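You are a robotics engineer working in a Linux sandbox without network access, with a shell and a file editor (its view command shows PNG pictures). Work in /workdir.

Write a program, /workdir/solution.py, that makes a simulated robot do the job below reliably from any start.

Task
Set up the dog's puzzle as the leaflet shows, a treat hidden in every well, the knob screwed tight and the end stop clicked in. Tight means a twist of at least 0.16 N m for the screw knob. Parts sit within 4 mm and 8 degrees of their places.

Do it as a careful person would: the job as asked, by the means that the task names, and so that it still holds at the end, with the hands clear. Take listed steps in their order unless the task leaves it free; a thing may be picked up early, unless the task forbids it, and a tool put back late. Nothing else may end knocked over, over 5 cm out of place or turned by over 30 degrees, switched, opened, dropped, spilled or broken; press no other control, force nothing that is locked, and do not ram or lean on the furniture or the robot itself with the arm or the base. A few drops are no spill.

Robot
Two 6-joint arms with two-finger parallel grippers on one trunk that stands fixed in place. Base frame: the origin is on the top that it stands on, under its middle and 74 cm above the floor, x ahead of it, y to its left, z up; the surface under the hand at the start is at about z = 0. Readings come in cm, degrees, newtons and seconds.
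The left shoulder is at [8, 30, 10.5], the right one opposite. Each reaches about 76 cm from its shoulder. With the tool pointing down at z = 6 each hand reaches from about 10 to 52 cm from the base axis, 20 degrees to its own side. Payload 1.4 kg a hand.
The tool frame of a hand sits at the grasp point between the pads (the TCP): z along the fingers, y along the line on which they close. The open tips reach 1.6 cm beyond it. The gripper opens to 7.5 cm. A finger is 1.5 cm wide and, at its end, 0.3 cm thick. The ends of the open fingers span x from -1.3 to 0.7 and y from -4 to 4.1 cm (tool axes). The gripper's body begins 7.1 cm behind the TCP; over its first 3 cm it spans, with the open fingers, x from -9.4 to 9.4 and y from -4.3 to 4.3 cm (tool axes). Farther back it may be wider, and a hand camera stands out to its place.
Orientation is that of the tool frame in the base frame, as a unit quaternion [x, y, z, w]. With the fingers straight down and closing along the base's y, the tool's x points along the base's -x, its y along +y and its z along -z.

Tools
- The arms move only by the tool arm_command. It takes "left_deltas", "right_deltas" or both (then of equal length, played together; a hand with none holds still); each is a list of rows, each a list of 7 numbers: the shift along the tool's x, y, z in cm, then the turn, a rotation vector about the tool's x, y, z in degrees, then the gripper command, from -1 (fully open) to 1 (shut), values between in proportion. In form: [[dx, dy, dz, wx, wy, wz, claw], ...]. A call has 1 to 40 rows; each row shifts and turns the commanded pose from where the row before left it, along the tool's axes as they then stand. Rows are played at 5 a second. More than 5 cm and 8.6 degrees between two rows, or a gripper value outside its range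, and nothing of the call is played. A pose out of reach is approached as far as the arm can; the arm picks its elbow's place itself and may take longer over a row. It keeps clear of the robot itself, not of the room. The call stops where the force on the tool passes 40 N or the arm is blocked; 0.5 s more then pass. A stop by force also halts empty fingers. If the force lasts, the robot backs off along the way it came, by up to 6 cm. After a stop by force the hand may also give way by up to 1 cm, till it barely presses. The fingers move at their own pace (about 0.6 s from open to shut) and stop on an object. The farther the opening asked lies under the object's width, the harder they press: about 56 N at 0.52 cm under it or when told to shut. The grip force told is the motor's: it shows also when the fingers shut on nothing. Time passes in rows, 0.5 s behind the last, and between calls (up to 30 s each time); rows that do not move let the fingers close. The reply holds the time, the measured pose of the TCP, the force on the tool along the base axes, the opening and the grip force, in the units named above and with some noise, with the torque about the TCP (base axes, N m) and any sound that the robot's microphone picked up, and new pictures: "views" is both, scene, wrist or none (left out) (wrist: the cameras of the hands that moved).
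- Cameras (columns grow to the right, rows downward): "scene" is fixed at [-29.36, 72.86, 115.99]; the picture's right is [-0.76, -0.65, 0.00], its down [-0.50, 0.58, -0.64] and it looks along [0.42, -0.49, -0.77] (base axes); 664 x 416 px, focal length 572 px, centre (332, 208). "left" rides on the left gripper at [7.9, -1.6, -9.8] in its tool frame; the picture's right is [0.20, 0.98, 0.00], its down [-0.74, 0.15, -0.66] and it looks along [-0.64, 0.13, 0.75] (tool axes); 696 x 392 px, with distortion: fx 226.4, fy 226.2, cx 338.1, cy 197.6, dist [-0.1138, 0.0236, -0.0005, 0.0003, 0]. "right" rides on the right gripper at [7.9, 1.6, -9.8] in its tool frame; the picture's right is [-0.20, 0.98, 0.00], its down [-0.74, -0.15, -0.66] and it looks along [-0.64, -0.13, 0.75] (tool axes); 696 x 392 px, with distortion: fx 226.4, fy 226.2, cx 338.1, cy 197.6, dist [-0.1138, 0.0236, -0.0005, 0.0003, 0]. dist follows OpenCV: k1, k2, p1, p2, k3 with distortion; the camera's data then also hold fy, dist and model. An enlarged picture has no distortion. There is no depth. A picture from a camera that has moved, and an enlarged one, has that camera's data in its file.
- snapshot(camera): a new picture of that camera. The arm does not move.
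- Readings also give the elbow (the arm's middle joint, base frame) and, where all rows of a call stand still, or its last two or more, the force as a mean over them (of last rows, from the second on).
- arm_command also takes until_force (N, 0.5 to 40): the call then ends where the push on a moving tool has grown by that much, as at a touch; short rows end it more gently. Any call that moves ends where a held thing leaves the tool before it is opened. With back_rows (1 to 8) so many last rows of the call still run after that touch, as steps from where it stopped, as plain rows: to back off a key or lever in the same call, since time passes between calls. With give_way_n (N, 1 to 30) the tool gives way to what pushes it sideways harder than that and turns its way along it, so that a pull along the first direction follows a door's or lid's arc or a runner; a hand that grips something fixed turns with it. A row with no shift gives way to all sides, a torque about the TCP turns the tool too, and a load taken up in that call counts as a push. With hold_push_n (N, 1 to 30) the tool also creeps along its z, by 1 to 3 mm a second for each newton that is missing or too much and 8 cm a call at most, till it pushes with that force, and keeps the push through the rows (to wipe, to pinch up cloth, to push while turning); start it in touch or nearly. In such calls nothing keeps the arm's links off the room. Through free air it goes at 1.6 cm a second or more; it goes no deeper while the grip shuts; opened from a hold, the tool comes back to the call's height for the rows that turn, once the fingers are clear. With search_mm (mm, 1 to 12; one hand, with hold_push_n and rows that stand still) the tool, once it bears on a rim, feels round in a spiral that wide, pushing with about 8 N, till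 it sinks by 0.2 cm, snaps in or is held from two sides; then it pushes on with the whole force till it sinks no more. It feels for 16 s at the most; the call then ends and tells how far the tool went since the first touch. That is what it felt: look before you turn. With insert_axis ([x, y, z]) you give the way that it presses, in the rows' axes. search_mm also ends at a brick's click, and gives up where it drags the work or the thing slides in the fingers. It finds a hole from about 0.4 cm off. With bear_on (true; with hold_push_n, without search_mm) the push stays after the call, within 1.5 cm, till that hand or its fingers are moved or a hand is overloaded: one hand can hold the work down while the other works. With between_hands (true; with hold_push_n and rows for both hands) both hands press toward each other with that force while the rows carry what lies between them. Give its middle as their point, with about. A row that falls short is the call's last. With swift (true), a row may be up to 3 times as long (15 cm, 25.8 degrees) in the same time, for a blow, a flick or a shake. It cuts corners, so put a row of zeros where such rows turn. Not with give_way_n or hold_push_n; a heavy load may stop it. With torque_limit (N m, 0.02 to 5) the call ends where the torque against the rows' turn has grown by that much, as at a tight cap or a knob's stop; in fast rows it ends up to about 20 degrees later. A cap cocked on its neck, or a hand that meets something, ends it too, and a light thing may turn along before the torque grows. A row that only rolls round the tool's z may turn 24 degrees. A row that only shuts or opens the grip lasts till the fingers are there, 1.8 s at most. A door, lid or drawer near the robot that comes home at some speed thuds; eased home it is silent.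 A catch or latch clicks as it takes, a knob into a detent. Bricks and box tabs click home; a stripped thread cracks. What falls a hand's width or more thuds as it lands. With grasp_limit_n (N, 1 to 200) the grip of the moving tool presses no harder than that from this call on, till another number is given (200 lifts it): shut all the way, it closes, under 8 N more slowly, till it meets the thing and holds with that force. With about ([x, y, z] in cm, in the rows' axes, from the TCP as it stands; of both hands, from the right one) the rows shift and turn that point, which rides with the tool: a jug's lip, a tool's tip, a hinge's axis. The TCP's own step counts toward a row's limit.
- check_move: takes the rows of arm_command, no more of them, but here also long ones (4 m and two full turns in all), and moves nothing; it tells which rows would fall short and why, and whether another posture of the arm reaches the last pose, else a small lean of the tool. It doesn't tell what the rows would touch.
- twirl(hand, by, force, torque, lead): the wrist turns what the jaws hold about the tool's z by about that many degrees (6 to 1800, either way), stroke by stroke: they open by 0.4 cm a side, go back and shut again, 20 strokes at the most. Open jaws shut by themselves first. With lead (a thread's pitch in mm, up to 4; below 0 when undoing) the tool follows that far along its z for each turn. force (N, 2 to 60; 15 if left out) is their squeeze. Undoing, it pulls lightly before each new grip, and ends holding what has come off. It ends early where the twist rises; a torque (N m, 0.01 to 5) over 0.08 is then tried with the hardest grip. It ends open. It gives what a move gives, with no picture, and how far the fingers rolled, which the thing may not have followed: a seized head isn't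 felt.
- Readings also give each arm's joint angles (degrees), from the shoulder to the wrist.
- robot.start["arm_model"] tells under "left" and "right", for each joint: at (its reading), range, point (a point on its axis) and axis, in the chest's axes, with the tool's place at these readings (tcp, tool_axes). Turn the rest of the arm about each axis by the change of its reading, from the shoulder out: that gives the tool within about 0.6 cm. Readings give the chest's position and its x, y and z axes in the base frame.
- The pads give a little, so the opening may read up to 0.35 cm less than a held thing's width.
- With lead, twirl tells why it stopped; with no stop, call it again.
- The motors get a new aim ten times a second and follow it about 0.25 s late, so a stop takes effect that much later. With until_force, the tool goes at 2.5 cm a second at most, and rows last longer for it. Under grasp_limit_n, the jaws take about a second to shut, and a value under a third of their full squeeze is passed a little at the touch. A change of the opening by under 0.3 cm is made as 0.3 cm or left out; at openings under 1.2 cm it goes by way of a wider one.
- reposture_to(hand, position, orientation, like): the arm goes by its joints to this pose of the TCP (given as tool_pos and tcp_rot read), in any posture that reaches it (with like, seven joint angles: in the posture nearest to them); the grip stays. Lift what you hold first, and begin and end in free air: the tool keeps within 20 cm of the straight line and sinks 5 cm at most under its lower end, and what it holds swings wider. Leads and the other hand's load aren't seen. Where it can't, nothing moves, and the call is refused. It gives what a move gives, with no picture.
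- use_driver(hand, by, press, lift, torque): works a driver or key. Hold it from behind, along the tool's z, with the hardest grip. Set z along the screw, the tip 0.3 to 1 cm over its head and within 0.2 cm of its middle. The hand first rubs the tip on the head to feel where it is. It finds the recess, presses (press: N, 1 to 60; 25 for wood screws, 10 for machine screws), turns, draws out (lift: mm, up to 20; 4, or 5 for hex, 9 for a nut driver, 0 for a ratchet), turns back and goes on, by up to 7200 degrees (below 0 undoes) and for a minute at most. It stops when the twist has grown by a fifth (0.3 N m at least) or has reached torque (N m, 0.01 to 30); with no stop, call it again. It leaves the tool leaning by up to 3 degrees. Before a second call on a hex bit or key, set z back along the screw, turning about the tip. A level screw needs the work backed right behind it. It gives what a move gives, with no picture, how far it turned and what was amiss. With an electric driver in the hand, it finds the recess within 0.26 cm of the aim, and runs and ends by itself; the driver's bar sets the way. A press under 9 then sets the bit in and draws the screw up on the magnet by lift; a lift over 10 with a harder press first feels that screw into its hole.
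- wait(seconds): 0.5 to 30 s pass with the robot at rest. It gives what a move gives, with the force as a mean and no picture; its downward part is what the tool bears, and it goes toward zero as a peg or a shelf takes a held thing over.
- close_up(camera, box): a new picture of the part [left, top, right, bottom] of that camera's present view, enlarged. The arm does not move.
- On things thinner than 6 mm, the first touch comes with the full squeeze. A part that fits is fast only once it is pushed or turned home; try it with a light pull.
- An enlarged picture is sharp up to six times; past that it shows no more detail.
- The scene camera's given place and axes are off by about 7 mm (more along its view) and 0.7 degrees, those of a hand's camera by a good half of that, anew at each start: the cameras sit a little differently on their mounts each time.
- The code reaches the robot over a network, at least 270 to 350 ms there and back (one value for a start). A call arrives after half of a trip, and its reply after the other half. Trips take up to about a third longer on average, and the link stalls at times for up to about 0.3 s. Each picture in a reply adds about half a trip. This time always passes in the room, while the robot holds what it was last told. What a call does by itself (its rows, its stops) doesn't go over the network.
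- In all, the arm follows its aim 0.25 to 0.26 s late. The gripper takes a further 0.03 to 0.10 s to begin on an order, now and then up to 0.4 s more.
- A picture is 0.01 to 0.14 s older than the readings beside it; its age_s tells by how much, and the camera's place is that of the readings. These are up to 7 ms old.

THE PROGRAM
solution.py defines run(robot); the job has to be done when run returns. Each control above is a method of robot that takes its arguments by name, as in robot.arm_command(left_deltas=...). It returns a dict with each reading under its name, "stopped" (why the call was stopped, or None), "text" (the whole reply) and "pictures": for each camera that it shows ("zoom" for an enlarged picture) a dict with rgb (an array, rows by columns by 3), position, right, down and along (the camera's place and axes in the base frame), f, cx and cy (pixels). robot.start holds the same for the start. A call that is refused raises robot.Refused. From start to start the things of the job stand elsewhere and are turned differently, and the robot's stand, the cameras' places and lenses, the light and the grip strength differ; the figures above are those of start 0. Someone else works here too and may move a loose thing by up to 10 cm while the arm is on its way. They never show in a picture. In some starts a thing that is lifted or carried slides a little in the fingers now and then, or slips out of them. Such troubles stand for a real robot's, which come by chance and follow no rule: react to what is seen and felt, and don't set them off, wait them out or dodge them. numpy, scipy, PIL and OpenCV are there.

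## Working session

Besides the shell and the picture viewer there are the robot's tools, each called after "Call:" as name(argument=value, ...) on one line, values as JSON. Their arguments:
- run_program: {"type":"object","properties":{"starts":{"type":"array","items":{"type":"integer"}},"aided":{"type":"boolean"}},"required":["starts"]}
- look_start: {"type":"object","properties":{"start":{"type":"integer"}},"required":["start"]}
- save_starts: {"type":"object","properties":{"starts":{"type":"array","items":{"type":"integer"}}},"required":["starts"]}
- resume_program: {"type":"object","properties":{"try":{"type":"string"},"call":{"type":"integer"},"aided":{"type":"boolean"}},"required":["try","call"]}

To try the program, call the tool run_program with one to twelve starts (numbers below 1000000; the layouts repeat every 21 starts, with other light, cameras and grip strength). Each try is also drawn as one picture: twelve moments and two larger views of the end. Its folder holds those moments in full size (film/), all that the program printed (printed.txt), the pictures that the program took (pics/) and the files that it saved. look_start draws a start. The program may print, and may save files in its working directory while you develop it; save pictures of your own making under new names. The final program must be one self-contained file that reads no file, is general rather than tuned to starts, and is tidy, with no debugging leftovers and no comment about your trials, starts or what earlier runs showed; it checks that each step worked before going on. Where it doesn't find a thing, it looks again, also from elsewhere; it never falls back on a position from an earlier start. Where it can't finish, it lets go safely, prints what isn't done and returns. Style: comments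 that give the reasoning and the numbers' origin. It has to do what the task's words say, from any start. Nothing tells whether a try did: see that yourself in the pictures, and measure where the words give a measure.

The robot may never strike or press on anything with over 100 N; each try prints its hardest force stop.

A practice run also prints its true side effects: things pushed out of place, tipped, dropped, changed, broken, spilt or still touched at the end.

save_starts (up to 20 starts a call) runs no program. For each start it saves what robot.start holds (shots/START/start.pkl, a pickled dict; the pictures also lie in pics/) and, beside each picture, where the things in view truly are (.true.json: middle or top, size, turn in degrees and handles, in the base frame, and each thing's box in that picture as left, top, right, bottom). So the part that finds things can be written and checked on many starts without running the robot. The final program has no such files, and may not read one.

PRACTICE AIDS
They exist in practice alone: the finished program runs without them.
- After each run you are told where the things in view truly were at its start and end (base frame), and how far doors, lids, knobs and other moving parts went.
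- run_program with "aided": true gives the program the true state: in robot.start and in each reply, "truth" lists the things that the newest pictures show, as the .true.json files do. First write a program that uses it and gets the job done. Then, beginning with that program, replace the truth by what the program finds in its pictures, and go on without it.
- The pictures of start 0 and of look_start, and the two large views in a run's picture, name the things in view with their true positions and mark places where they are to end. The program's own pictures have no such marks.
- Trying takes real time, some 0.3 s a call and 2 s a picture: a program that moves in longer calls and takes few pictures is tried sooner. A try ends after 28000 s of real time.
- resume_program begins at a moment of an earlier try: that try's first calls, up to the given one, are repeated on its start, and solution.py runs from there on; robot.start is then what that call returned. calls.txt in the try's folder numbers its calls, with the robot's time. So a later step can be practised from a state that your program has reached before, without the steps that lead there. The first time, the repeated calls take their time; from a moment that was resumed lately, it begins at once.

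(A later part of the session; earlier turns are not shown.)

```bash
cd /workdir && cat src/d_arm.py src/f_plan.py
```

```text
# ---------------------------------------------------------------------------
# The arms: their kinematics, where they truly are, and how to move them.
# ---------------------------------------------------------------------------

class Linkage:
    """Closed-form kinematics from robot.start['arm_model']. The joints are, alike for both arms:
    swing about z, shoulder, elbow and wrist pitch, wrist yaw, and roll."""

    def __init__(self, start, name):
        model = start['arm_model'][name]
        self.sign = -1 if name == 'left' else 1
        points = np.array(model['point']) + start['chest position']
        q = self.from_readings(model['at'])
        self.base = np.r_[points[0, :2], points[1, 2]]
        local = (points - self.base) @ rz(q[0])
        self.stem = local[1, 0]
        self.upper, self.fore = norm(local[3] - local[1]), norm(local[4] - local[3])
        self.bend = bearing((local[4] - local[3])[::-2]) - q[1] - q[2]
        self.wrist = (local[5] - local[4]) @ ry(q[1:4].sum())[:, 2]
        self.tip = np.zeros(3)
        self.tip = apply(inv(self.tool(q)), np.array(model['tcp']) + start['chest position'])
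        ends = np.array([self.from_readings(end) for end in np.array(model['range']).T])
        self.low, self.high = ends.min(0), ends.max(0)

    def from_readings(self, j):
        return np.array([self.sign * j[0], j[1], j[3], j[4], self.sign * (j[5] - 90), self.sign * j[6]])

    def chain(self, q):
        """The joints' places and axes, and the tool's pose."""
        R = rz(q[0])
        shoulder = self.base + R[:, 0] * self.stem
        elbow = shoulder + R @ ry(q[1])[:, 2] * self.upper
        wrist = elbow + R @ ry(q[1] + q[2] + self.bend)[:, 2] * self.fore
        pitched = R @ ry(q[1] + q[2] + q[3])
        hub = wrist + pitched[:, 2] * self.wrist
        hand = pitched @ rx(q[4]) @ rz(q[5])
        return (np.array([self.base, shoulder, elbow, wrist, hub, hub]),
                np.array([R[:, 2], R[:, 1], R[:, 1], R[:, 1], pitched[:, 0], hand[:, 2]]),
                pose(hand, hub + hand @ self.tip))

    def tool(self, q):
        return self.chain(q)[2]

    def joints(self, T):
        """The elbow-up posture for a tool pose, whatever the joints' limits; None if too far."""
        hub = T[:3, 3] - T[:3, :3] @ self.tip - self.base
        swing = bearing(hub)
        R = rz(swing).T @ T[:3, :3]
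        pitch = np.degrees(np.arctan2(R[0, 2], R[2, 2])) % 360
        v = rz(swing).T @ hub - ry(pitch)[:, 2] * self.wrist - [self.stem, 0, 0]
        c = (v @ v - self.upper ** 2 - self.fore ** 2) / (2 * self.upper * self.fore)
        if abs(c) > 1:
            return None
        fold = np.arccos(c)
        shoulder = bearing(v[::-2]) - bearing([self.upper + self.fore * c, self.fore * np.sin(fold)])
        elbow = np.degrees(fold) - self.bend
        return np.array([swing, shoulder, elbow, pitch - shoulder - elbow,
                         np.degrees(np.arcsin(-R[1, 2])), bearing(R[1, 1::-1])])

    def weight_torques(self, q):
        """N m about each joint, from rough masses (kg) of the links and the hand."""
        places, axes, T = self.chain(q)
        centres = np.array([places[1:3].mean(0), places[2:4].mean(0), places[3:5].mean(0),
                            apply(T, [-3.5, 0, -10])])
        masses = np.array([1.5, 1.0, 0.5, 1.0]) * (np.arange(4) >= np.array([0, 0, 1, 2, 3, 3])[:, None])
        lever = masses @ centres - masses.sum(1)[:, None] * places
        return 0.098 * (lever[:, 0] * axes[:, 1] - lever[:, 1] * axes[:, 0])


class Calibration:
    """A Kalman filter over the board's place and each arm's reading errors.

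    An arm's true pose is its read one with: an offset at each joint, flex under the arm's weight,
    backlash against the last motion, a base that stands a little off, and a local rest that fades
    as the arm moves on. The camera's mount error comes on top. Every view of the board measures
    their sum, and every view of the fingers the mount."""

    OFFSET, FLEX, LASH, BASE, LOCAL, MOUNT = (slice(6 * i, 6 * i + 6) for i in range(6))
    MEAN = np.array([[0, .4, 0, 0, 0, 0], [0, .04, .07, .5, .6, .6], [-.15, -.04, 0, -.02, -.02, -.05],
                     [0] * 6, [0] * 6, [0] * 6]).ravel()
    SIGMA = np.array([[.6, .7, .7, 2, 2, 2], [1e-3, .03, .05, .3, .5, .6], [.04] * 6,
                      [.7, .7, .4, .6, .9, .3], [.03, .03, .03, .07, .07, .07], [.35] * 3 + [.4] * 3]).ravel()

    def __init__(self):
        self.x = np.r_[np.zeros(3), self.MEAN, self.MEAN]
        self.P = spread(1, 1, 1, *self.SIGMA, *self.SIGMA)

    @staticmethod
    def span(arm):
        first = 3 if arm.name == 'left' else 39
        return slice(first, first + 36)

    @property
    def board(self):
        return pose(rz(self.x[2]), [*self.x[:2], 0])

    def reset_board(self, x, y, yaw, sigma):
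        self.x[:3] = x, y, yaw
        self.P[:3] = self.P[:, :3] = 0
        self.P[:3, :3] = spread(sigma, sigma, 1.5 * sigma)

    def fade(self, arm, travel):
        k = np.arange(len(self.x))[self.span(arm)][self.LOCAL]
        keep = np.exp(-travel / 25)
        self.x[k] *= keep
        self.P[k] *= keep
        self.P[:, k] *= keep
        self.P[k, k] += (1 - keep ** 2) * self.SIGMA[self.LOCAL] ** 2

    def chain(self, arm, q, sense):
        x, link = self.x[self.span(arm)], arm.link
        places, axes, T = link.chain(q + x[self.OFFSET] + x[self.FLEX] * link.weight_torques(q)
                                     + x[self.LASH] * sense)
        stand = shift(*link.base) @ from_step(x[self.BASE]) @ shift(*-link.base)
        return apply(stand, places), axes @ stand[:3, :3].T, stand @ T @ from_step(x[self.LOCAL])

    def mount(self, arm):
        return arm.mount @ from_step(self.x[self.span(arm)][self.MOUNT])

    def camera(self, arm, q, sense):
        """The camera's true pose, and its step (in its own frame) for a step of each unknown."""
        places, axes, T = self.chain(arm, q, sense)
        C = T @ self.mount(arm)
        back = adjoint(inv(C))
        turns = back @ np.r_[np.radians(np.cross(places, axes)).T, axes.T]
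        H = np.zeros((6, len(self.x)))
        H[:, self.span(arm)] = np.c_[turns, turns * arm.link.weight_torques(q), turns * sense,
                                     back @ adjoint(shift(*arm.link.base)), back @ adjoint(T), np.eye(6)]
        return C, H

    def board_seen(self, arm, q, sense):
        """The board's pose in the camera's frame, and its steps likewise."""
        C, H = self.camera(arm, q, sense)
        H = -adjoint(inv(self.board) @ C) @ H
        H[:2, :2], H[5, 2] = rz(-self.x[2])[:2, :2], 1
        return inv(C) @ self.board, H

    def fingers_seen(self, arm):
        """The tool's pose in the camera's frame, and its steps likewise."""
        H = np.zeros((6, len(self.x)))
        H[:, self.span(arm)][:, self.MOUNT] = -adjoint(self.mount(arm))
        return inv(self.mount(arm)), H

    def surprise(self, predict, fit):
        """The squared Mahalanobis distance of a fit from what was expected."""
        T, H = predict()
        miss = to_step(inv(T) @ fit.T)
        return miss @ np.linalg.solve(np.eye(6) + fit.information @ H @ self.P @ H.T, fit.information @ miss)

    def update(self, predict, fit):
        """Take in a fit of what `predict` gives; iterated, as the first errors are degrees."""
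        x0 = self.x.copy()
        for _ in range(3):
            T, H = predict()
            gain = self.P @ H.T @ np.linalg.solve(np.eye(6) + fit.information @ H @ self.P @ H.T,
                                                  fit.information)
            self.x = x0 + gain @ (to_step(inv(T) @ fit.T) + H @ (self.x - x0))
        self.P = self.P - gain @ H @ self.P
        self.P = (self.P + self.P.T) / 2


def upright(position, yaw, lean=0.0, toward=None):
    """A tool pose with the fingers down and the camera looking toward the bearing `yaw`;
    `lean` tips the fingers toward the bearing `toward`."""
    toward = yaw if toward is None else toward
    return pose(rz(toward) @ ry(-lean) @ rz(yaw - toward) @ ry(180), position)


class Arm:
    """One arm. `q` is its posture as read and `aim` the posture that it is commanded to."""

    OPEN = 7.5
    # Friction leaves each joint short of its command by about this much (degrees).
    FRICTION = np.array([0.12, 0.48, 0.42, 0.32, 0.26, 0.24])

    def __init__(self, robot, name, calibration):
        self.robot, self.name, self.calibration = robot, name, calibration
        self.link = Linkage(robot.start, name)
        self.q = self.link.joints(self.read_pose(robot.start))
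        self.aim, self.doubt = self.q.copy(), 0.5
        self.sense = np.zeros(6)
        self.claw, self.gap = -1.0, self.OPEN
        self.held, self.heard = None, ''
        self.reply = robot.start
        self.lens = View(robot.start['pictures'][name])
        self.lens.white = self.lens.table_colour()
        self.mounts = []
        self.take(robot.start)

    def read_pose(self, reply):
        return pose(Rotation.from_quat(reply[self.name + '_tcp_rot']).as_matrix(), reply[self.name + '_tool_pos'])

    def take(self, reply):
        """Note a reply's readings."""
        read = self.read_pose(reply)
        q = self.link.joints(read)
        if q is None:
            q = self.link.from_readings(reply[self.name + '_joint angles'])
        moved = q - self.q
        # The gears' play is taken up within about 0.3 degrees.
        self.sense = np.clip(self.sense + np.sign(moved) * np.maximum(np.abs(moved) - 0.05, 0) / 0.15, -1, 1)
        self.calibration.fade(self, np.abs(moved).max())
        self.q, self.reply, self.gap = q, reply, reply[self.name + '_finger_gap']
        self.heard += str(reply.get('heard') or '')
        if self.name in (reply.get('pictures') or {}) and len(self.mounts) < 12:
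            self.mounts.append(inv(read) @ View(reply['pictures'][self.name]).told)
            self.mount = self.mounts[0] @ from_step(np.mean([to_step(inv(self.mounts[0]) @ M)
                                                             for M in self.mounts], 0))
        return moved

    def tool(self, q=None):
        """Where the tool truly is, now or at the readings q."""
        return self.calibration.chain(self, self.q if q is None else q, self.sense)[2]

    def solve(self, T, margin=2.0):
        """The readings at which the tool truly has the pose T; None beyond the joints' limits."""
        want = q = self.link.joints(T)
        for _ in range(2):
            if q is None or (q < self.link.low - 6).any() or (q > self.link.high + 6).any():
                return None
            got = self.link.joints(self.tool(q))
            q = None if got is None else q + want - got
        if q is None or (q < self.link.low + margin).any() or (q > self.link.high - margin).any():
            return None
        return q

    def command(self, rows, **options):
        reply = self.robot.arm_command(**{self.name + '_deltas': rows}, **options)
        return reply, self.take(reply)

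    def still(self, count=1):
        return [[0.0] * 6 + [self.claw]] * count

    def lose_aim(self):
        """After a stop the robot takes the measured pose for its command."""
        self.aim, self.doubt = self.q.copy(), 1.0

    def follow(self, postures, rest=1, free=True, **options):
        """One row for each posture. Each joint is led by its friction, so that it arrives.
        Returns why the arm stopped, or None."""
        rows, aim, last = [], self.aim, self.q
        for q in postures:
            step = q - last
            led = q + self.FRICTION * np.sign(step)
            # A joint that need not move keeps its command, short of what would drag it off.
            kept = np.clip(aim + step, q - 1.3 * self.FRICTION, q + 1.3 * self.FRICTION)
            led = np.where(np.abs(step) > 0.04, led, kept)
            led = np.clip(led, self.link.low + 0.3, self.link.high - 0.3)
            delta = to_step(inv(self.link.tool(aim)) @ self.link.tool(led))
            parts = int(max(norm(delta[:3]) / 4.7, norm(delta[3:]) / 8.2)) + 1
            for k in range(parts):
                a, b = (self.link.tool(aim + (led - aim) * j / parts) for j in (k, k + 1))
                rows.append([*map(float, to_step(inv(a) @ b)), self.claw])
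            aim, last = led, q
        rows += self.still(rest)
        views = options.pop('views', None)
        before = self.q
        for first in range(0, len(rows), 40):
            extra = {'views': views} if views and first + 40 >= len(rows) else {}
            reply, _ = self.command(rows[first:first + 40], **options, **extra)
            if reply['stopped']:
                self.lose_aim()
                return reply['stopped']
        self.aim = aim
        if len(postures) > 1:
            ending = postures[-1] - postures[max(len(postures) - 3, 0)]
            self.sense = np.where(np.abs(ending) > 0.5, np.sign(ending), self.sense)
        if free:
            # Where a joint was driven, it rests one friction short of the true command.
            driven = np.abs(aim - last) > 0.9 * self.FRICTION
            driven &= np.abs(last - before) > 0.04
            self.aim = aim + driven * self.doubt * (self.q - last)
            self.doubt = max(0.6 * self.doubt, 0.6)
        return None

    def line(self, T, step=2.0):
        """Postures along the straight way to the true pose T; None if it leaves the arm's reach."""
        start = self.tool()
        delta = to_step(inv(start) @ T)
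        n = int(max(norm(delta[:3]) / step, norm(delta[3:]) / 5)) + 1
        postures = [self.solve(start @ from_step(delta * (k + 1) / n), 0.8) for k in range(n)]
        return None if any(q is None for q in postures) else postures

    def grip(self, gap, force=None):
        self.claw = self.claw_for(gap)
        for _ in range(3):
            if not self.command(self.still(2), **({'grasp_limit_n': force} if force else {}))[0]['stopped']:
                break
            self.lose_aim()   # a stop halts the fingers too

    def claw_for(self, gap):
        return float(np.clip(1 - 2 * gap / self.OPEN, -1, 1))

    def view(self, picture=None):
        """A picture of the hand's camera; a new one if none is given."""
        picture = picture or self.robot.snapshot(camera=self.name)['pictures'][self.name]
        view = View(picture, self.lens.white)
        view.arm, view.sense, view.gap = self, self.sense, self.gap
        view.q = self.link.joints(view.told @ inv(self.mount))
        return self.locate(view)

    def locate(self, view):
        """Give a view the camera's true pose, as well as it is known by now."""
        view.mount = self.calibration.mount(self)
        view.pose = self.calibration.camera(self, view.q, view.sense)[0]
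        view.blocked = [apply(inv(view.mount), piece) for piece in fingers(view.gap) + hand_body(view.gap)]
        return view

    def close_up(self, points, pad=12):
        """An enlarged picture of these points; past six times it would show no more."""
        uv = self.lens.pixels(apply(inv(self.tool() @ self.calibration.mount(self)), points))
        size = self.lens.size
        half = size / 2 * np.clip(((np.ptp(uv, axis=0) + 2 * pad) / size).max(), 1 / 6, 0.9)
        middle = np.clip((uv.min(0) + uv.max(0)) / 2, half, size - 1 - half)
        box = [int(round(v)) for v in (*middle - half, *middle + half)]
        return self.view(self.robot.close_up(camera=self.name, box=box)['pictures']['zoom'])

    def find_fingers(self, view):
        """Learn how the camera sits on its mount from the outline of the fingers."""
        def edges_of(T):
            edges = outline(fingers(view.gap), T, 'dark', 0.1)
            return edges[edges.point[:, 2] > -4]

        T, H = self.calibration.fingers_seen(self)
        prior = H @ self.calibration.P @ H.T + spread(*[0.03] * 6)
        fit = fit_pose(view, edges_of, T, prior, coarse_pose(view, edges_of, T, prior))
        if fit.share > 0.6:
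            # The wedge is only modelled to about 0.03 cm and 0.4 degrees.
            doubt = spread(0.03, 0.02, 0.03, 0.4, 0.4, 0.4)
            fit.information = np.linalg.solve(np.eye(6) + fit.information @ doubt, fit.information)
            self.calibration.update(lambda: self.calibration.fingers_seen(self), fit)
        return fit.share > 0.6

    def skin(self, q, gap):
        """Points on the fingers, on the rest of the hand, and on the wrist and forearm."""
        places, axes, T = self.calibration.chain(self, q, self.sense)
        tips, body = hand_skin(round(gap, 1), round(self.mount[1, 3], 1))
        # The wrist's yaw motor sticks out 10.5 cm ahead; it and the forearm are 7 cm thick.
        spine = np.array(between(places[4] + 9 * axes[4], places[4], 2) + between(places[3], places[2], 3))
        links = (spine[:, None] + 3.5 * np.array([axes[3], -axes[3], [0, 0, -1]])).reshape(-1, 3)
        nose = places[4] + 10.5 * axes[4] + 3.5 * np.array([axes[3], -axes[3], T[:3, 2]])
        return apply(T, tips), apply(T, body), np.vstack([links, nose])


@cache
def hand_skin(gap, camera_y):
    def lines(corners, step):
        return [p for a, b in itertools.combinations(corners, 2) for p in [a] + between(a, b, step)]

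    def thinned(points, step):
        points = np.array(points)
        return points[np.unique(np.round(points / step), axis=0, return_index=True)[1]]

    tips = [p for piece in fingers(gap) for p in lines(piece, 0.4)]
    # The camera is a 2.4 cm cube on a stalk that comes from the wrist.
    camera = np.array([8.6, camera_y, -10.7])
    body = [p for piece in hand_body(gap) for p in lines(piece, 1.0)]
    body += lines(camera + block(*[(-1.5, 1.5)] * 3), 1.0) + between(camera, np.array([-1.0, 0, -15]), 1.0)
    return np.vstack([thinned(tips, 0.5), *fingers(gap)]), thinned(body, 1.4)


# ---------------------------------------------------------------------------
# Planning: which hand takes a part and how, and the way there.
# ---------------------------------------------------------------------------

# Grasps differ in yaw and in lean about the closing line, which leaves the pads upright.
# 18 degrees divide both the knob's flats and a half turn; leaning out adds 12 cm of reach.
YAWS = np.arange(0, 360, 18)
LEANS = (0, 12, 22, 30, -15, -30)


def grasp_pose(part, yaw, lean):
    """The tool's pose in a part's frame: the pads' middle on its axis, the tips at their height."""
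    T = upright((0, 0, 0), yaw, lean)
    pad = apply(T, [-0.1, 0, 0.9])
    lowest = apply(T, [[FINGER[0][1], 0, TIP], [FINGER_FRONT, 0, TIP]])[:, 2].min()
    return shift(-pad[0], -pad[1], part.tips - lowest) @ T


def rise_over(part):
    """How far over its grasp the hand waits, with the tips well above the part."""
    return part.height - part.tips + 1.8


def folded(costs, part):
    """The costs of placing a part by each grasp, turned whichever way it looks the same."""
    steps = int(part.period // YAWS[1]) or 1
    return np.min([np.roll(costs, k, -1) for k in range(0, len(YAWS), steps)], 0)


@dataclass
class Plan:
    cost: float
    arm: Arm = None
    grasp: np.ndarray = None    # the tool in the part's frame
    halfway: np.ndarray = None  # where the part is set down for a new grasp, if it has to be


class Planner:
    # The cost of a stance by the widest margin of the height map that it keeps.
    CROWDING = (6.0, 2.0, 0.4, 0.0)

    def __init__(self, world, arms):
        self.world, self.arms = world, arms
        self.active = arms[0]   # the other one is folded away

    def off_the_arms(self, arm, points):
        """The distance from the own arm's column and from the other, folded arm."""
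        return min(norm(points[:, :2] - other.link.base[:2]).min() - (5.8 if other is arm else 9)
                   for other in self.arms)

    def cost(self, arm, T, gap, heights, rise, spare=3):
        """How awkward a tool pose is; infinite if it or the pose `rise` above it can't be had with
        `spare` degrees left in each joint. What is clear of a height map stays so on the way up."""
        q = arm.solve(T, spare)
        high = None if q is None else arm.solve(shift(z=rise) @ T, spare)
        if high is None:
            return np.inf
        tips, body, links = arm.skin(q, gap)
        if self.off_the_arms(arm, np.vstack([tips, body])) < 0:
            return np.inf
        bulk = np.vstack([body, links])
        levels = [k for k in range(4) if heights.room(tips, k) > -0.05 and heights.room(bulk, min(k + 1, 3)) > 0.8]
        if not levels:
            return np.inf
        margin = np.min([q - arm.link.low, arm.link.high - q, high - arm.link.low, arm.link.high - high])
        return self.CROWDING[levels[-1]] + (5 / margin) ** 2 + (q[4] / 30) ** 2 + (q[5] / 90) ** 2

    def costs(self, part, P, gap, heights, rise, wanted=None):
        """The cost of each arm, lean and yaw for a part at the pose P."""
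        costs = np.full((2, len(LEANS), len(YAWS)), np.inf)
        if wanted is None:
            wanted = np.broadcast_to(YAWS % (part.flats or 1) == 0, costs.shape)
        for a, l, y in np.argwhere(wanted):
            T = P @ grasp_pose(part, YAWS[y], LEANS[l])
            costs[a, l, y] = self.cost(self.arms[a], T, gap, heights, rise) + (LEANS[l] / 25) ** 2
        return costs

    def stations(self, goal):
        """The poses that a held part has to take on the board, and how far it hovers above them."""
        poses = [goal.entry]
        if goal.part is TREAT:
            poses = [shift(*goal.spot, LIP_TOP)]   # the height map is too coarse for the wells
        if goal.part is KNOB:
            poses += [goal.pose @ pose(rz(turn)) for turn in (-45, 45)]
        return [self.world.board @ P for P in poses], max(goal.rims[0] + 1.5 - poses[0][2, 3], 1)

    def goal_costs(self, goal):
        heights, part, costs = self.world.heights(), goal.part, None
        poses, rise = self.stations(goal)
        for P in poses:
            more = self.costs(part, P, part.width + 0.8, heights, rise, None if costs is None else costs < np.inf)
            costs = more if costs is None else np.maximum(costs, more)
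        if part is KNOB:
            costs[:, 1:] = np.inf   # it is screwed about the tool's own axis
        return folded(costs, part)

    def pick_costs(self, thing):
        part = thing.part
        costs = self.costs(part, thing.pose, part.opening, self.world.heights(thing), rise_over(part))
        for a, l, y in np.argwhere(costs < np.inf):
            # Among equals, stay with the posture that the arm is in.
            T = thing.pose @ grasp_pose(part, YAWS[y], LEANS[l])
            costs[a, l, y] += 0.5 * min(norm(to_step(inv(self.arms[a].tool()) @ T)[3:]) / 20, 1)
        return costs

    def choose(self, part, costs, halfway=None, extra=0.0):
        a, l, y = np.unravel_index(costs.argmin(), costs.shape)
        return Plan(costs.min() + extra, self.arms[a], grasp_pose(part, YAWS[y], LEANS[l]), halfway)

    def free_spots(self, thing, arms):
        """Bare places on the table, the handiest for these arms first."""
        heights = self.world.heights(thing).widened[0][::2, ::2]
        free = ((heights < 0.3) & self.world.bare).astype(np.uint8)
        room = cv2.distanceTransform(free, cv2.DIST_L2, 5) * COARSE.cell - thing.part.radius
        points = COARSE.points
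        reaches = [norm(points[..., :2] - arm.link.base[:2]) for arm in arms]
        rank = sum(((reach - 30) / 10) ** 4 for reach in reaches) - np.minimum(room, 4)
        rank[(room < 1) | (points[..., 0] < 5) | (np.abs(points[..., 1]) > 55)] = np.inf
        while rank.min() < 40:
            spot = points.reshape(-1, 3)[rank.argmin()]
            rank[norm(points - spot) < 5] = np.inf
            yield spot

    def plan(self, thing, placing):
        """The best grasp for a thing, given the costs of placing it. If no grasp serves well at both
        ends, it is set down on the way, to be taken afresh by either hand."""
        part, picking = thing.part, self.pick_costs(thing)
        best = self.choose(part, picking + placing)
        if best.cost < picking.min() + placing.min() + 8 or picking.min() == np.inf:
            return best
        arms = [self.arms[costs.min((1, 2)).argmin()] for costs in (picking, placing)]
        heights = self.world.heights(thing)
        wanted = np.broadcast_to(((picking < np.inf) | (placing < np.inf)).any(-1, keepdims=True), picking.shape)
        allowed = np.where(YAWS % (part.flats or 1) == 0, 0, np.inf)
        for count, spot in enumerate(self.free_spots(thing, arms)):
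            there = self.costs(part, shift(*spot), part.opening, heights, rise_over(part), wanted)
            for k, yaw in enumerate(YAWS):
                by_grasp = np.roll(there, -k, -1) + allowed
                plan = self.choose(part, picking + by_grasp, pose(rz(yaw), spot), (by_grasp + placing).min() + 3)
                best = min(best, plan, key=lambda p: p.cost)
            if count >= (2 if best.cost < 25 else 8):
                break
        return best

    def best_turn(self, arm, poses, rise, period):
        """The handiest turn of the held part, in steps of `period`, for these poses, and its cost.
        A grasp never comes out quite as planned, so it is granted a little more than a plan."""
        heights, gap = self.world.heights(), arm.held.part.width + 0.8
        turns = [pose(rz(yaw)) for yaw in np.arange(0, 360, period or 9)]
        costs = [max(self.cost(arm, shift(z=0.5) @ P @ turn @ inv(arm.held.pose), gap, heights, rise - 0.5, 1.2)
                     for P in poses) for turn in turns]
        return turns[int(np.argmin(costs))], min(costs)

    def pusher(self, part, xs):
        """The arm, and its shut fingers' poses, for pushing a slide's knob while its middle runs over
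        these places along the channel. The blade that they form lies across the channel."""
        heights, best = self.world.heights(), (np.inf, None, None)
        for arm, side, skew, lean in itertools.product(self.arms, (90, 270), (0, -18, 18, -32, 32), LEANS):
            # The knob's radius and half the blade make 1.4; the blade's middle is 0.35 behind the pads'.
            grasp = shift(1.4, 0, 0.15) @ grasp_pose(part, side + skew, lean) @ shift(x=0.35)
            poses = [self.world.board @ shift(x, CHANNEL_Y, TOP) @ grasp for x in xs]
            cost = max(self.cost(arm, T, 0, heights, 3) for T in poses)
            cost += (skew / 15) ** 2 + (lean / 20) ** 2 + (arm is not self.active)
            best = min(best, (cost, arm, poses), key=lambda choice: choice[0])
        return best[1:]

    def viewpoint(self, spot):
        """The arm and posture for a look at a spot from above; None if there is none."""
        heights, best = self.world.heights(), (np.inf, None)
        for arm, short, lean, roll in itertools.product(self.arms, (2, 7, 12, -5), (0, 20), (0, -60, 60)):
            yaw = bearing(spot - arm.link.base[:2]) + roll
            T = upright([*spot - short * rz(yaw)[:2, 0], 12], yaw, lean)
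            cost = self.cost(arm, T, arm.gap, heights, 1) + abs(short - 2) / 2 + (arm is not self.active)
            best = min(best, (cost, (arm, arm.solve(T))), key=lambda pair: pair[0])
        return best[1]

    def points(self, arm, q):
        """The hand with its load, and the links behind it."""
        tips, body, links = arm.skin(q, arm.gap)
        load = [apply(arm.tool(q) @ arm.held.pose, arm.held.part.corners[::3])] if arm.held else []
        return np.vstack([tips, body, *load]), links

    def raised(self, arm, q, height):
        """Postures from q straight up, till all of the hand is at that height. Where the arm is
        stretched too far for that, it swings up about its shoulder."""
        postures, T = [q], arm.tool(q)
        rise = height - self.points(arm, q)[0][:, 2].min()
        for z in between(np.zeros(1), np.array([rise]), 2.0) if rise > 0.1 else ():
            q = arm.solve(shift(z=z[0]) @ T, 1)
            if q is None:
                now = arm.tool(postures[-1])[:3, 3]
                swing = np.degrees((T[2, 3] + z[0] - now[2]) / norm((now - arm.link.base)[:2]))
                q = postures[-1] - swing * np.eye(6)[1]
            postures.append(q)
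        return postures

    def tucked(self, arm, azimuth, lean=0):
        """The hand drawn in and high up, where it can swing over everything on the table."""
        return arm.link.joints(upright(arm.link.base * [1, 1, 0] + rz(azimuth) @ [24, 0, 15], azimuth, lean))

    def route(self, arm, goal, without=None):
        """Postures that lead up, across and down to the posture `goal`; None if there is no way."""
        heights = self.world.heights(without)

        def clear(q, level):
            hand, links = self.points(arm, q)
            return (heights.room(np.vstack([hand, links]), level) > 0.3 * level
                    and self.off_the_arms(arm, hand) > 0)

        first, last = self.tucked(arm, arm.q[0]), self.tucked(arm, goal[0])
        detours = ([], [self.tucked(arm, (arm.q[0] + goal[0]) / 2)], [first], [last], [first, last])
        # Every loose part is lower than 4.7 cm, so a hand at 5.8 also clears one that was moved.
        for level, vias, height in itertools.product((3, 2, 1), detours, (5.8, 9.2, 12.5)):
            up, down = self.raised(arm, arm.q, height), self.raised(arm, goal, height)
            corners = [up[-1], *vias, down[-1]]
            across = [q for a, b in zip(corners, corners[1:]) for q in between(a, b, 5)]
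            if all(clear(q, level) for q in across):
                # The arm trails its command, so it pauses at the corners.
                return up[1:] + up[1:][-1:] + across + (down[::-1] if len(down) > 1 else [])
        return None
```

```bash
cd /workdir && cat src/g_job.py
```

```text
# ---------------------------------------------------------------------------
# The job: look round, then fetch, fit and check each part in the leaflet's order.
# ---------------------------------------------------------------------------

class Setback(Exception):
    """A step went wrong in a way that a fresh look and another try may put right."""


def likeliest_offset(misses, weights):
    """Where to try for a hole next, given the offsets at which the part has caught. A hole lies
    about 0.1 cm from where it is seen and takes a part from 0.13 cm off; the arm hits a spot to
    about 0.08 cm. `weights` tell how much each axis matters."""
    spots = block(np.linspace(-0.4, 0.4, 21), np.linspace(-0.4, 0.4, 21), [0])[:, :2]
    belief = (1 + (norm(spots) / 0.15) ** 2) ** -2.5
    for miss in misses:
        belief *= 1 - 0.9 * np.exp(-(norm((spots - miss) * weights) / 0.13) ** 4)
    return spots[np.argmax(np.exp(-(norm(spots[:, None] - spots) / 0.13) ** 2) @ belief)]


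class Job:
    def __init__(self, robot):
        self.robot = robot
        self.world = World()
        self.arms = [Arm(robot, name, self.world.calibration) for name in ('left', 'right')]
        self.planner = Planner(self.world, self.arms)
        self.done = {}     # each finished goal's thing
        self.hint = None   # where the part at hand was last known to be
        self.caught = []   # parts that the board holds, so that they must not be lifted

    # Moving

    def follow(self, arm, postures, **options):
        if postures is None:
            raise Setback('there is no way for the arm')
        stopped = arm.follow(postures, **options)
        if arm.held:
            self.hint = self.held_pose(arm)[:2, 3]
        if stopped:
            raise Setback(stopped)

    def go(self, arm, q, **options):
        """Travel to a posture, with the other arm out of the way."""
        self.park(self.arms[arm is self.arms[0]])
        self.planner.active = arm
        self.follow(arm, None if q is None else self.planner.route(arm, q), **options)

    def park(self, arm):
        q = self.planner.tucked(arm, -90 * arm.link.sign)
        if np.abs(arm.q - q).max() > 5:
            self.follow(arm, self.planner.route(arm, q))

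    def align(self, arm, T, within):
        """Go straight to a tool pose, and correct what the joints' friction leaves."""
        for _ in range(4):
            self.follow(arm, arm.line(T))
            if norm((arm.tool() - T)[:2, 3]) < within:
                break

    def rise(self, arm, height):
        """Go straight up till all of the hand and its load are at this height."""
        self.follow(arm, self.planner.raised(arm, arm.q, height)[1:], rest=2)

    # Looking round

    def wanted(self):
        return list({goal.part for goal in GOALS if goal not in self.done})

    def sweep(self, arm):
        """Pictures all round the arm's foot and farther out, with the hand drawn in and high."""
        views = []
        stances = [(azimuth, 26, 15, 25) for azimuth in (0, 45, 90)]
        stances += [(azimuth, 20, 11, -8) for azimuth in (100, 45, -5, -50)] + [(-45, 26, 15, 25)]
        for azimuth, reach, height, lean in stances:
            azimuth *= -arm.link.sign
            T = upright(arm.link.base * [1, 1, 0] + rz(azimuth) @ [reach, 0, height], azimuth, lean)
            self.follow(arm, between(arm.q, arm.link.joints(T), 6), rest=2, views='wrist')
            views.append(arm.view(arm.reply['pictures'][arm.name]))
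        self.follow(arm, between(arm.q, self.planner.tucked(arm, -90 * arm.link.sign), 6))
        return views

    def look_round(self):
        world = self.world
        views = [view for arm in self.arms for view in self.sweep(arm)]
        views.sort(key=lambda view: -(view.maps['wood'][:250] * view.free[:250]).sum())
        if not any(world.search_board(view, 2.0) for view in views):
            raise Setback("the board isn't to be seen")
        views.sort(key=lambda view: -view.sees(apply(world.board, world.FEATURES.point)).sum())
        for view in views:
            world.see_board(view.arm.locate(view))
        for view in views:
            world.notice(view.arm.locate(view), self.wanted())

    def calibrate(self, arm):
        """Look at the board from the postures at which the arm's errors are least known."""
        world, calibration = self.world, self.world.calibration
        heights, features, postures = world.heights(), apply(world.board, world.FEATURES.point[::4]), []
        for x, y, roll, lean in itertools.product(range(-30, 31, 6), (-6, 4), (-70, 0, 70), (0, 20)):
            spot = apply(world.board, [x, y, 12.5])
            T = upright(spot, bearing(spot - arm.link.base) + roll, lean)
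            if self.planner.cost(arm, T, arm.gap, heights, 1) < 4:
                seen = apply(inv(T @ arm.mount), features)
                if (arm.lens.shows(arm.lens.pixels(seen)) & ~covered(seen, arm.lens.blocked)).mean() > 0.35:
                    postures.append(arm.solve(T))

        def doubt(q):
            H = calibration.board_seen(arm, q, arm.sense)[1]
            return np.linalg.slogdet(H @ calibration.P @ H.T + spread(0.03, 0.03, 0.03, 0.1, 0.1, 0.1))[1]

        for _ in range(min(4, len(postures))):
            q = postures.pop(int(np.argmax([doubt(q) for q in postures])))
            self.go(arm, q, rest=2)
            self.look(arm)

    def look(self, arm):
        """A picture from where the hand is, for the board's place and the loose parts'."""
        view = arm.view()
        if self.world.see_board(view) is False and self.world.search_board(view, 0.5):
            self.world.see_board(view)
        if not arm.held:
            self.world.notice(view, self.wanted())
        return view

    def begin(self):
        for arm in self.arms:
            arm.lens.blocked = arm.view(self.robot.start['pictures'][arm.name]).blocked
            arm.find_fingers(arm.view(self.robot.start['pictures'][arm.name]))
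        self.look_round()
        for arm in self.arms:
            self.calibrate(arm)

    def search(self, part):
        """The things that are surely this part. Until there is one, a hand looks from close by:
        where the part last was, where something like it or its perch showed, then everywhere."""
        world, visited = self.world, []
        while True:
            things = world.likeliest(part)
            sure = [thing for thing in things if thing.quality > (0.6 if thing.distance < 30 else 0.72)]
            if sure:
                return sure
            spots = ([] if self.hint is None else [self.hint]) + [thing.middle[:2] for thing in things]
            spots += world.perches(part)
            raster = block(range(4, 50, 14), range(-56, 57, 16), [0])[:, :2]
            spots += sorted(raster, key=lambda spot: norm(spot - (spots + [[30, 0]])[0]))
            spot = next((spot for spot in spots if all(norm(spot - old) > 4 for old in visited)), None)
            if spot is None:
                raise Setback("it isn't to be seen")
            visited.append(spot)
            stance = self.planner.viewpoint(spot)
            if stance:
                self.go(*stance, rest=2)
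                self.look(stance[0])

    # Fetching

    def examine(self, arm, thing):
        """Measure a loose thing from just above it."""
        world, part = self.world, thing.part
        self.look(arm)
        near = [other for other in world.likeliest(part) if norm(other.middle - thing.middle) < 1 + part.radius]
        if not near:
            raise Setback("it isn't where it was")
        thing = near[0]
        view = arm.close_up(apply(thing.pose, part.corners))
        prior = spread(0.3, 0.3, 0.5, 0.3, 0.3, 10 if part.period else 0.1)
        turns = (0, 90) if part in SLIDES.values() else (0,)
        fit = max((measure(view, part, thing.pose @ pose(rz(turn)), prior) for turn in turns), key=lambda f: f.share)
        if fit.share < 0.6 or fit.count < 20:
            world.loose.remove(thing)
            raise Setback("it isn't what it seemed")
        P = view.pose @ fit.T
        floor = min((z for _, z in world.floors(part, P[:3, 3])), key=lambda z: abs(z - P[2, 3]))
        P = blend(view, fit, pose(rz(yaw_of(P)), [*P[:2, 3], floor]), spread(1, 1, 0.08, 0.01, 0.01, 10))[0]
        thing.pose, thing.quality, thing.distance = P, 1.0, 0.0
        return thing

    def fetch(self, goal):
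        """Take up the part for a goal. Returns the plan by which it was taken."""
        part, planner = goal.part, self.planner
        things, placing = self.search(part), planner.goal_costs(goal)
        thing = things[0]
        if part is TREAT:
            thing = min(things, key=lambda thing: min((planner.pick_costs(thing) + placing).min(), 50)
                        - 10 * thing.quality)
        for looks in range(5):
            self.hint = thing.middle[:2]
            plan = planner.plan(thing, placing)
            if plan.cost == np.inf:
                thing.quality, thing.distance = 0.55, 99   # worth another look
                raise Setback('no hand can take it to its place')
            arm, T = plan.arm, thing.pose @ plan.grasp
            above = shift(z=rise_over(part)) @ T
            step = to_step(inv(arm.tool()) @ above)
            if looks and norm(step[:3]) < 1.5 and norm(step[3:]) < 15:
                break
            arm.claw = arm.claw_for(part.opening)
            self.go(arm, arm.solve(above if looks else shift(z=0.8) @ above), rest=2)
            thing = self.examine(arm, thing)
        else:
            raise Setback("it won't stay put")
        self.grasp(arm, thing, plan.grasp)
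        self.follow(arm, arm.line(above, 1.0))
        return plan

    def grasp(self, arm, thing, grasp):
        part, T = thing.part, thing.pose @ grasp
        self.align(arm, shift(z=rise_over(part) - 1.2) @ T, 0.12)
        self.follow(arm, arm.line(T, 0.7))
        arm.grip(0, part.squeeze)
        if thing in self.world.loose:
            self.world.loose.remove(thing)
        if abs(arm.gap - part.width) > 0.45:
            raise Setback("it isn't between the fingers")
        # The pads have turned it to their flats and drawn it to their middle.
        H = inv(arm.tool()) @ thing.pose
        if part.flats:
            H = H @ pose(rz(yaw_of(inv(H) @ inv(grasp))))
        arm.held = Thing(part, shift(y=-H[1, 3]) @ H)

    # Holding

    def held_pose(self, arm):
        return arm.tool() @ arm.held.pose

    def tool_for(self, arm, P, foot):
        """The tool's pose that puts the held part over the pose P with its foot at this height."""
        return shift(z=foot - P[2, 3]) @ P @ inv(arm.held.pose)

    def check_hold(self, arm, place):
        """Measure how the part lies in the fingers, and the board round its place, in one close-up."""
        part, now = arm.held.part, self.held_pose(arm)
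        around = apply(self.world.board @ place, ring(max(part.radius, 3.5), 0))
        view = arm.close_up(np.vstack([apply(now, part.corners), around]))
        self.world.see_board(view)
        tool = view.pose @ inv(view.mount)
        now = tool @ arm.held.pose
        # Between the pads it can only slide along them and swing about the closing line.
        A = adjoint(inv(arm.held.pose) @ shift(z=0.9))
        twist = spread(0, 0, 0, 0, 0, 2 if part.period else 0.1)
        firm = A @ spread(0.1, 0.04, 0.08, 0.3, 0.5, 0.3) @ A.T + twist
        slipped = A @ spread(0.4, 0.05, 0.4, 0.5, 7, 0.5) @ A.T + twist
        fit = measure(view, part, now, slipped, arm.gap)
        if fit.share < 0.5 or fit.count < 15:
            raise Setback("it doesn't show in the fingers")
        likely, surprise = blend(view, fit, now, firm)
        arm.held.pose = inv(tool) @ (likely if surprise < 16 else blend(view, fit, now, slipped)[0])
        return view

    def release(self, arm):
        """Let go and draw the fingers clear; the thing as it was left."""
        # The push is taken off first, or the hand would drop as the fingers open.
        arm.follow([arm.q], free=False)
        thing = Thing(arm.held.part, self.held_pose(arm))
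        arm.grip(arm.gap + (0.5 if thing.part is TREAT else 1.0))
        arm.held = None
        self.rise(arm, max(thing.pose[2, 3] + thing.part.height + 1.5, 6))
        return thing

    def set_down(self, arm, P):
        self.go(arm, arm.solve(self.tool_for(arm, P, 1.5), 1), rest=2)
        self.check_hold(arm, inv(self.world.board) @ P)
        self.align(arm, self.tool_for(arm, P, 0.8), 0.3)
        self.sink(arm, P, -0.2)
        self.world.loose.append(self.release(arm))

    def put_aside(self, arm):
        """Set the held part down on a bare spot of the table."""
        self.rise(arm, 5.8)
        for spot in self.planner.free_spots(Thing(arm.held.part, self.held_pose(arm)), [arm]):
            turn, cost = self.planner.best_turn(arm, [shift(*spot)], 2.5, 0)
            if cost < np.inf:
                return self.set_down(arm, shift(*spot) @ turn)
        raise Setback('there is no room to put it down')

    def sink(self, arm, P, foot):
        """Lower the held part over the pose P toward a height; the height that its foot reaches.
        The arm gives about 1 cm to 8 N, so whatever is in the way is only pressed lightly."""
        self.follow(arm, arm.line(self.tool_for(arm, P, foot), 0.3), free=False)
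        return self.held_pose(arm)[2, 3]

    # Fitting

    def pass_rim(self, arm, P, rim, misses):
        """Get the held part's foot past a rim. The holes have no chamfer, so where it catches it is
        lifted and tried a little to the side. `misses` gathers those tries, in the board's axes."""
        axes = self.world.board[:2, :2]
        weights = [0.2, 1] if arm.held.part in SLIDES.values() else [1, 1]
        for _ in range(5):
            Q = shift(*axes @ likeliest_offset(misses, weights)) @ P
            self.align(arm, self.tool_for(arm, Q, rim + 0.35), 0.05)
            # Caught, it seems to sink by up to 0.25 cm, as the arm flexes.
            if self.sink(arm, Q, rim - 0.9) < rim - 0.38:
                return Q
            misses.append((self.held_pose(arm) - P)[:2, 3] @ axes)
        return None

    def small_hole(self, arm, views):
        """Where the disc's small hole is in the board's frame: the disc may have turned."""
        disc = next(thing for thing in self.world.placed if thing.part is DISC)
        for view, turn in zip(views, (15, 1.5)):
            view.blocked = view.blocked + arm.held.pieces(inv(view.mount))
            P, prior = self.world.board @ disc.pose, spread(0.05, 0.05, 0.05, 0.2, 0.2, turn)
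            fit = measure(view, DISC, P, prior)
            if fit.share > 0.5:
                disc.pose = inv(self.world.board) @ blend(view, fit, P, prior)[0]
        return apply(disc.pose, [*SMALL_HOLE, 0])[:2]

    def enter(self, arm, goal):
        """Bring the held part past all its rims. Returns its pose there."""
        world, part = self.world, goal.part
        turn, cost = self.planner.best_turn(arm, *self.planner.stations(goal), part.period)
        if cost == np.inf:
            raise Setback("this grasp can't reach its place")
        hover = LIP_TOP + 1 if part is TREAT else goal.rims[0] + 1.5
        entry, misses = goal.entry @ turn, {rim: [] for rim in goal.rims}
        self.go(arm, arm.solve(self.tool_for(arm, world.board @ entry, hover), 1), rest=2)
        for _ in range(4):
            views = [self.look(arm), self.check_hold(arm, entry)]
            P = world.board @ (shift(*self.small_hole(arm, views) - PEG_HOLE) if part is PEG else np.eye(4)) @ entry
            for rim in goal.rims:
                if part is PEG and rim == TOP:
                    # In the disc's hole, it turns the disc along with it.
                    P = world.board @ entry
                Q = self.pass_rim(arm, P, rim, misses[rim])
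                if Q is None:
                    break
            else:
                # Half of what the hole has pushed it aside is taken over, so that it doesn't bind.
                return shift(*(self.held_pose(arm) - Q)[:2, 3] / 2) @ Q
            self.follow(arm, arm.line(shift(z=hover - self.held_pose(arm)[2, 3]) @ arm.tool(), 1.0), rest=2)
        raise Setback("it won't go in")

    def click_in(self, arm, goal, P):
        """Press the end stop in, harder each time, until its click is heard."""
        for force in (20, 30, 36):
            # The rows lead deep enough for the arm's give; the force ends them.
            postures = arm.line(self.tool_for(arm, P, goal.foot - force / 6), 0.25)
            if postures:
                arm.follow(postures, free=False, until_force=force)
            if 'snap' in arm.heard or 'click' in arm.heard:
                self.caught.append(goal.part)
                return
        raise Setback("it doesn't click")

    def screw(self, arm, P):
        """Turn the knob down its thread stroke by stroke, until a fresh grip can't turn it further."""
        heights, foot = self.world.heights(), self.held_pose(arm)[2, 3]
        grasp = grasp_pose(KNOB, yaw_of(inv(arm.held.pose) @ pose(ry(180))), 0)

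        def tool(turn, foot):
            return self.tool_for(arm, P @ pose(rz(turn)), max(foot, SHOULDER))

        def last_flat(way):
            turn = 0
            while abs(turn) < 216 and self.planner.cost(arm, tool(turn + way, 0), 4, heights, 2, 1.5) < np.inf:
                turn += way
            return turn

        back, end = last_flat(36), last_flat(-36)
        if back == end:
            raise Setback("the wrist can't turn it")
        self.caught.append(KNOB)
        turn, total, resisted = 0, 0, False
        # The thread takes 0.8 cm, or about six turns; the last of them are made slowly.
        while total < 12 * 360:
            arc = np.arange(turn, end - 1, -7.2 if total < 4 * 360 else -3.6)[1:]
            postures = [arm.solve(tool(a, foot + (a - turn) / 360 * PITCH - 0.08), 0.5) for a in arc]
            postures = [q for q in postures if q is not None]
            # 0.25 N m beyond the friction leaves a margin over the 0.16 N m that count as tight.
            stopped = postures and arm.follow(postures, free=False, torque_limit=0.25)
            middle = (turn + end) / 2
            reached = middle + wrap(yaw_of(inv(P) @ self.held_pose(arm)) - middle)
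            total += turn - reached
            foot += (reached - turn) / 360 * PITCH
            self.trace_stroke(arm, stopped, total, foot)
            if stopped and resisted and turn - reached < 20:
                return
            resisted = bool(stopped)
            arm.grip(KNOB.width + 1.0)
            arm.held.pose = inv(grasp)
            turn = reached + 36 * ((back - reached + 2) // 36)
            way_back = between(np.array([reached]), np.array([turn]), 7.5)
            self.follow(arm, [q for a in way_back if (q := arm.solve(tool(a[0], foot + 0.05), 0.5)) is not None])
            self.align(arm, tool(turn, foot), 0.08)
            arm.grip(0, 15)
        raise Setback("it doesn't get tight")

    def trace_stroke(self, *a):
        pass

    def fit(self, arm, goal):
        """Put the held part in its place and let go."""
        part, arm.heard = goal.part, ''
        P = self.enter(arm, goal)
        if part is END_STOP:
            self.click_in(arm, goal, P)
        elif part is KNOB:
            self.screw(arm, P)
        else:
            # Deeper in a well, the fingers would meet its rim; a treat drops the last 0.45 cm.
            self.sink(arm, P, goal.foot + (0.45 if part is TREAT else -0.3))
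        if part in SLIDES.values():
            self.caught.append(part)
        self.release(arm)

    def push_home(self, goal, beyond):
        """Run a slide up the channel, to the closed end or to the slide before it. Gripped, it would
        jam under the lips at a degree's tilt, so the shut fingers only push its knob; they start
        behind the mouth and end `beyond` its place, which the arm's give takes up."""
        self.world.placed = [*self.done.values(), Thing(goal.part, goal.entry)]
        xs = (CHANNEL_MOUTH + 1.2, goal.spot[0] - beyond, goal.spot[0] + 1.2)
        arm, poses = self.planner.pusher(goal.part, xs)
        if arm is None:
            raise Setback('no hand can push it')
        start, end, off = poses
        arm.claw = arm.claw_for(0)
        self.go(arm, arm.solve(shift(z=2.8) @ start, 1), rest=2)
        self.look(arm)
        self.align(arm, start, 0.15)
        self.follow(arm, arm.line(end, 0.5), rest=3, free=False)
        self.follow(arm, arm.line(off, 0.7))
        self.rise(arm, 8)
        arm.grip(5)
        self.hint = arm.tool()[:2, 3]

    # Checking

    def shows_seated(self, arm, goal):
        """Does a close-up from where the hand is show a goal's part in its place?"""
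        world, part = self.world, goal.part
        self.look(arm)
        view = arm.close_up(apply(world.board @ goal.pose, np.vstack([part.corners, ring(3.5, 0)])))
        world.see_board(view)
        view.sunk = partial(world.sunk, view)
        P = world.board @ goal.pose
        prior = spread(0.15, 0.15, 0.15, 1.5, 1.5, {0: 0.1, KNOB.period: 12}.get(part.period, 3))
        fit = measure(view, part, P, prior)
        if fit.count < 8 or fit.share < 0.45:
            return False
        miss = np.abs(to_step(inv(P) @ blend(view, fit, P, prior)[0]))
        # The end stop's flange only passes slides that are within 0.15 cm of their places.
        allowed = [0.18 if part in SLIDES.values() else 0.5, 0.5, 0.3, 6, 6, 180 if part is KNOB else 8]
        self.trace_seat(view, goal, fit, miss)
        return bool((miss < allowed).all())

    def trace_seat(self, *a):
        pass

    def is_seated(self, goal):
        """Is a goal's part in its place? A no has to be borne out from another viewpoint."""
        spot = apply(self.world.board, goal.pose[:3, 3])[:2]
        if self.hint is None or norm(self.hint - spot) > 6:
            return False
        self.world.placed = [*self.done.values(), Thing(goal.part, goal.pose)]
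        if self.shows_seated(self.planner.active, goal):
            return True
        stance = self.planner.viewpoint(spot)
        if stance:
            self.go(*stance, rest=2)
        return bool(stance) and self.shows_seated(stance[0], goal)

    # The whole

    def recover(self):
        """After a setback: put down what is still held, and get the hand clear."""
        arm = self.planner.active
        if arm.held and abs(arm.gap - arm.held.part.width) < 0.45 and arm.held.part not in self.caught:
            self.put_aside(arm)
        else:
            arm.follow([arm.q], free=False)
            arm.held = None
            arm.grip(max(arm.gap, 2.5) + 1)
            self.rise(arm, 6)

    def advance(self, goal, attempt):
        """Do what is next to be done for a goal whose part isn't in its place."""
        if goal.part not in self.caught:
            self.world.placed = list(self.done.values())
            plan = self.fetch(goal)
            if plan.halfway is not None:
                return self.set_down(plan.arm, plan.halfway)
            self.fit(plan.arm, goal)
        if goal.part in SLIDES.values():
            self.push_home(goal, min(1 + 0.5 * attempt, 2))

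    def finish(self, goal):
        """Bring a goal's part to its place, starting over from wherever a setback leaves it."""
        self.hint, trouble = None, None
        for attempt in range(10):
            try:
                if trouble:
                    self.recover()
                    trouble = None
                if self.is_seated(goal):
                    self.done[goal] = self.world.placed[-1]
                    return
                self.advance(goal, attempt)
            except (Setback, self.robot.Refused) as setback:
                trouble = setback
                if goal.part is KNOB and KNOB in self.caught:
                    break   # it may look seated without being tight
        raise Setback(f'{goal.name}: {trouble or "it is not seen in its place"}')

    def withdraw(self):
        """Put down whatever is held and fold both arms away."""
        if self.planner.active.held:
            self.recover()
        for arm in self.arms:
            self.park(arm)


def run(robot):
    job = Job(robot)
    try:
        job.begin()
        for goal in GOALS:
            job.finish(goal)
    except (Setback, robot.Refused) as setback:
        print(f'Stopped at {setback}.')
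    try:
        job.withdraw()
    except (Setback, robot.Refused) as setback:
        print(f'The hands are not folded away: {setback}.')
    undone = [goal.name for goal in GOALS if goal not in job.done]
    print(f'Not done: {", ".join(undone)}.' if undone else 'The puzzle is set up.')
```

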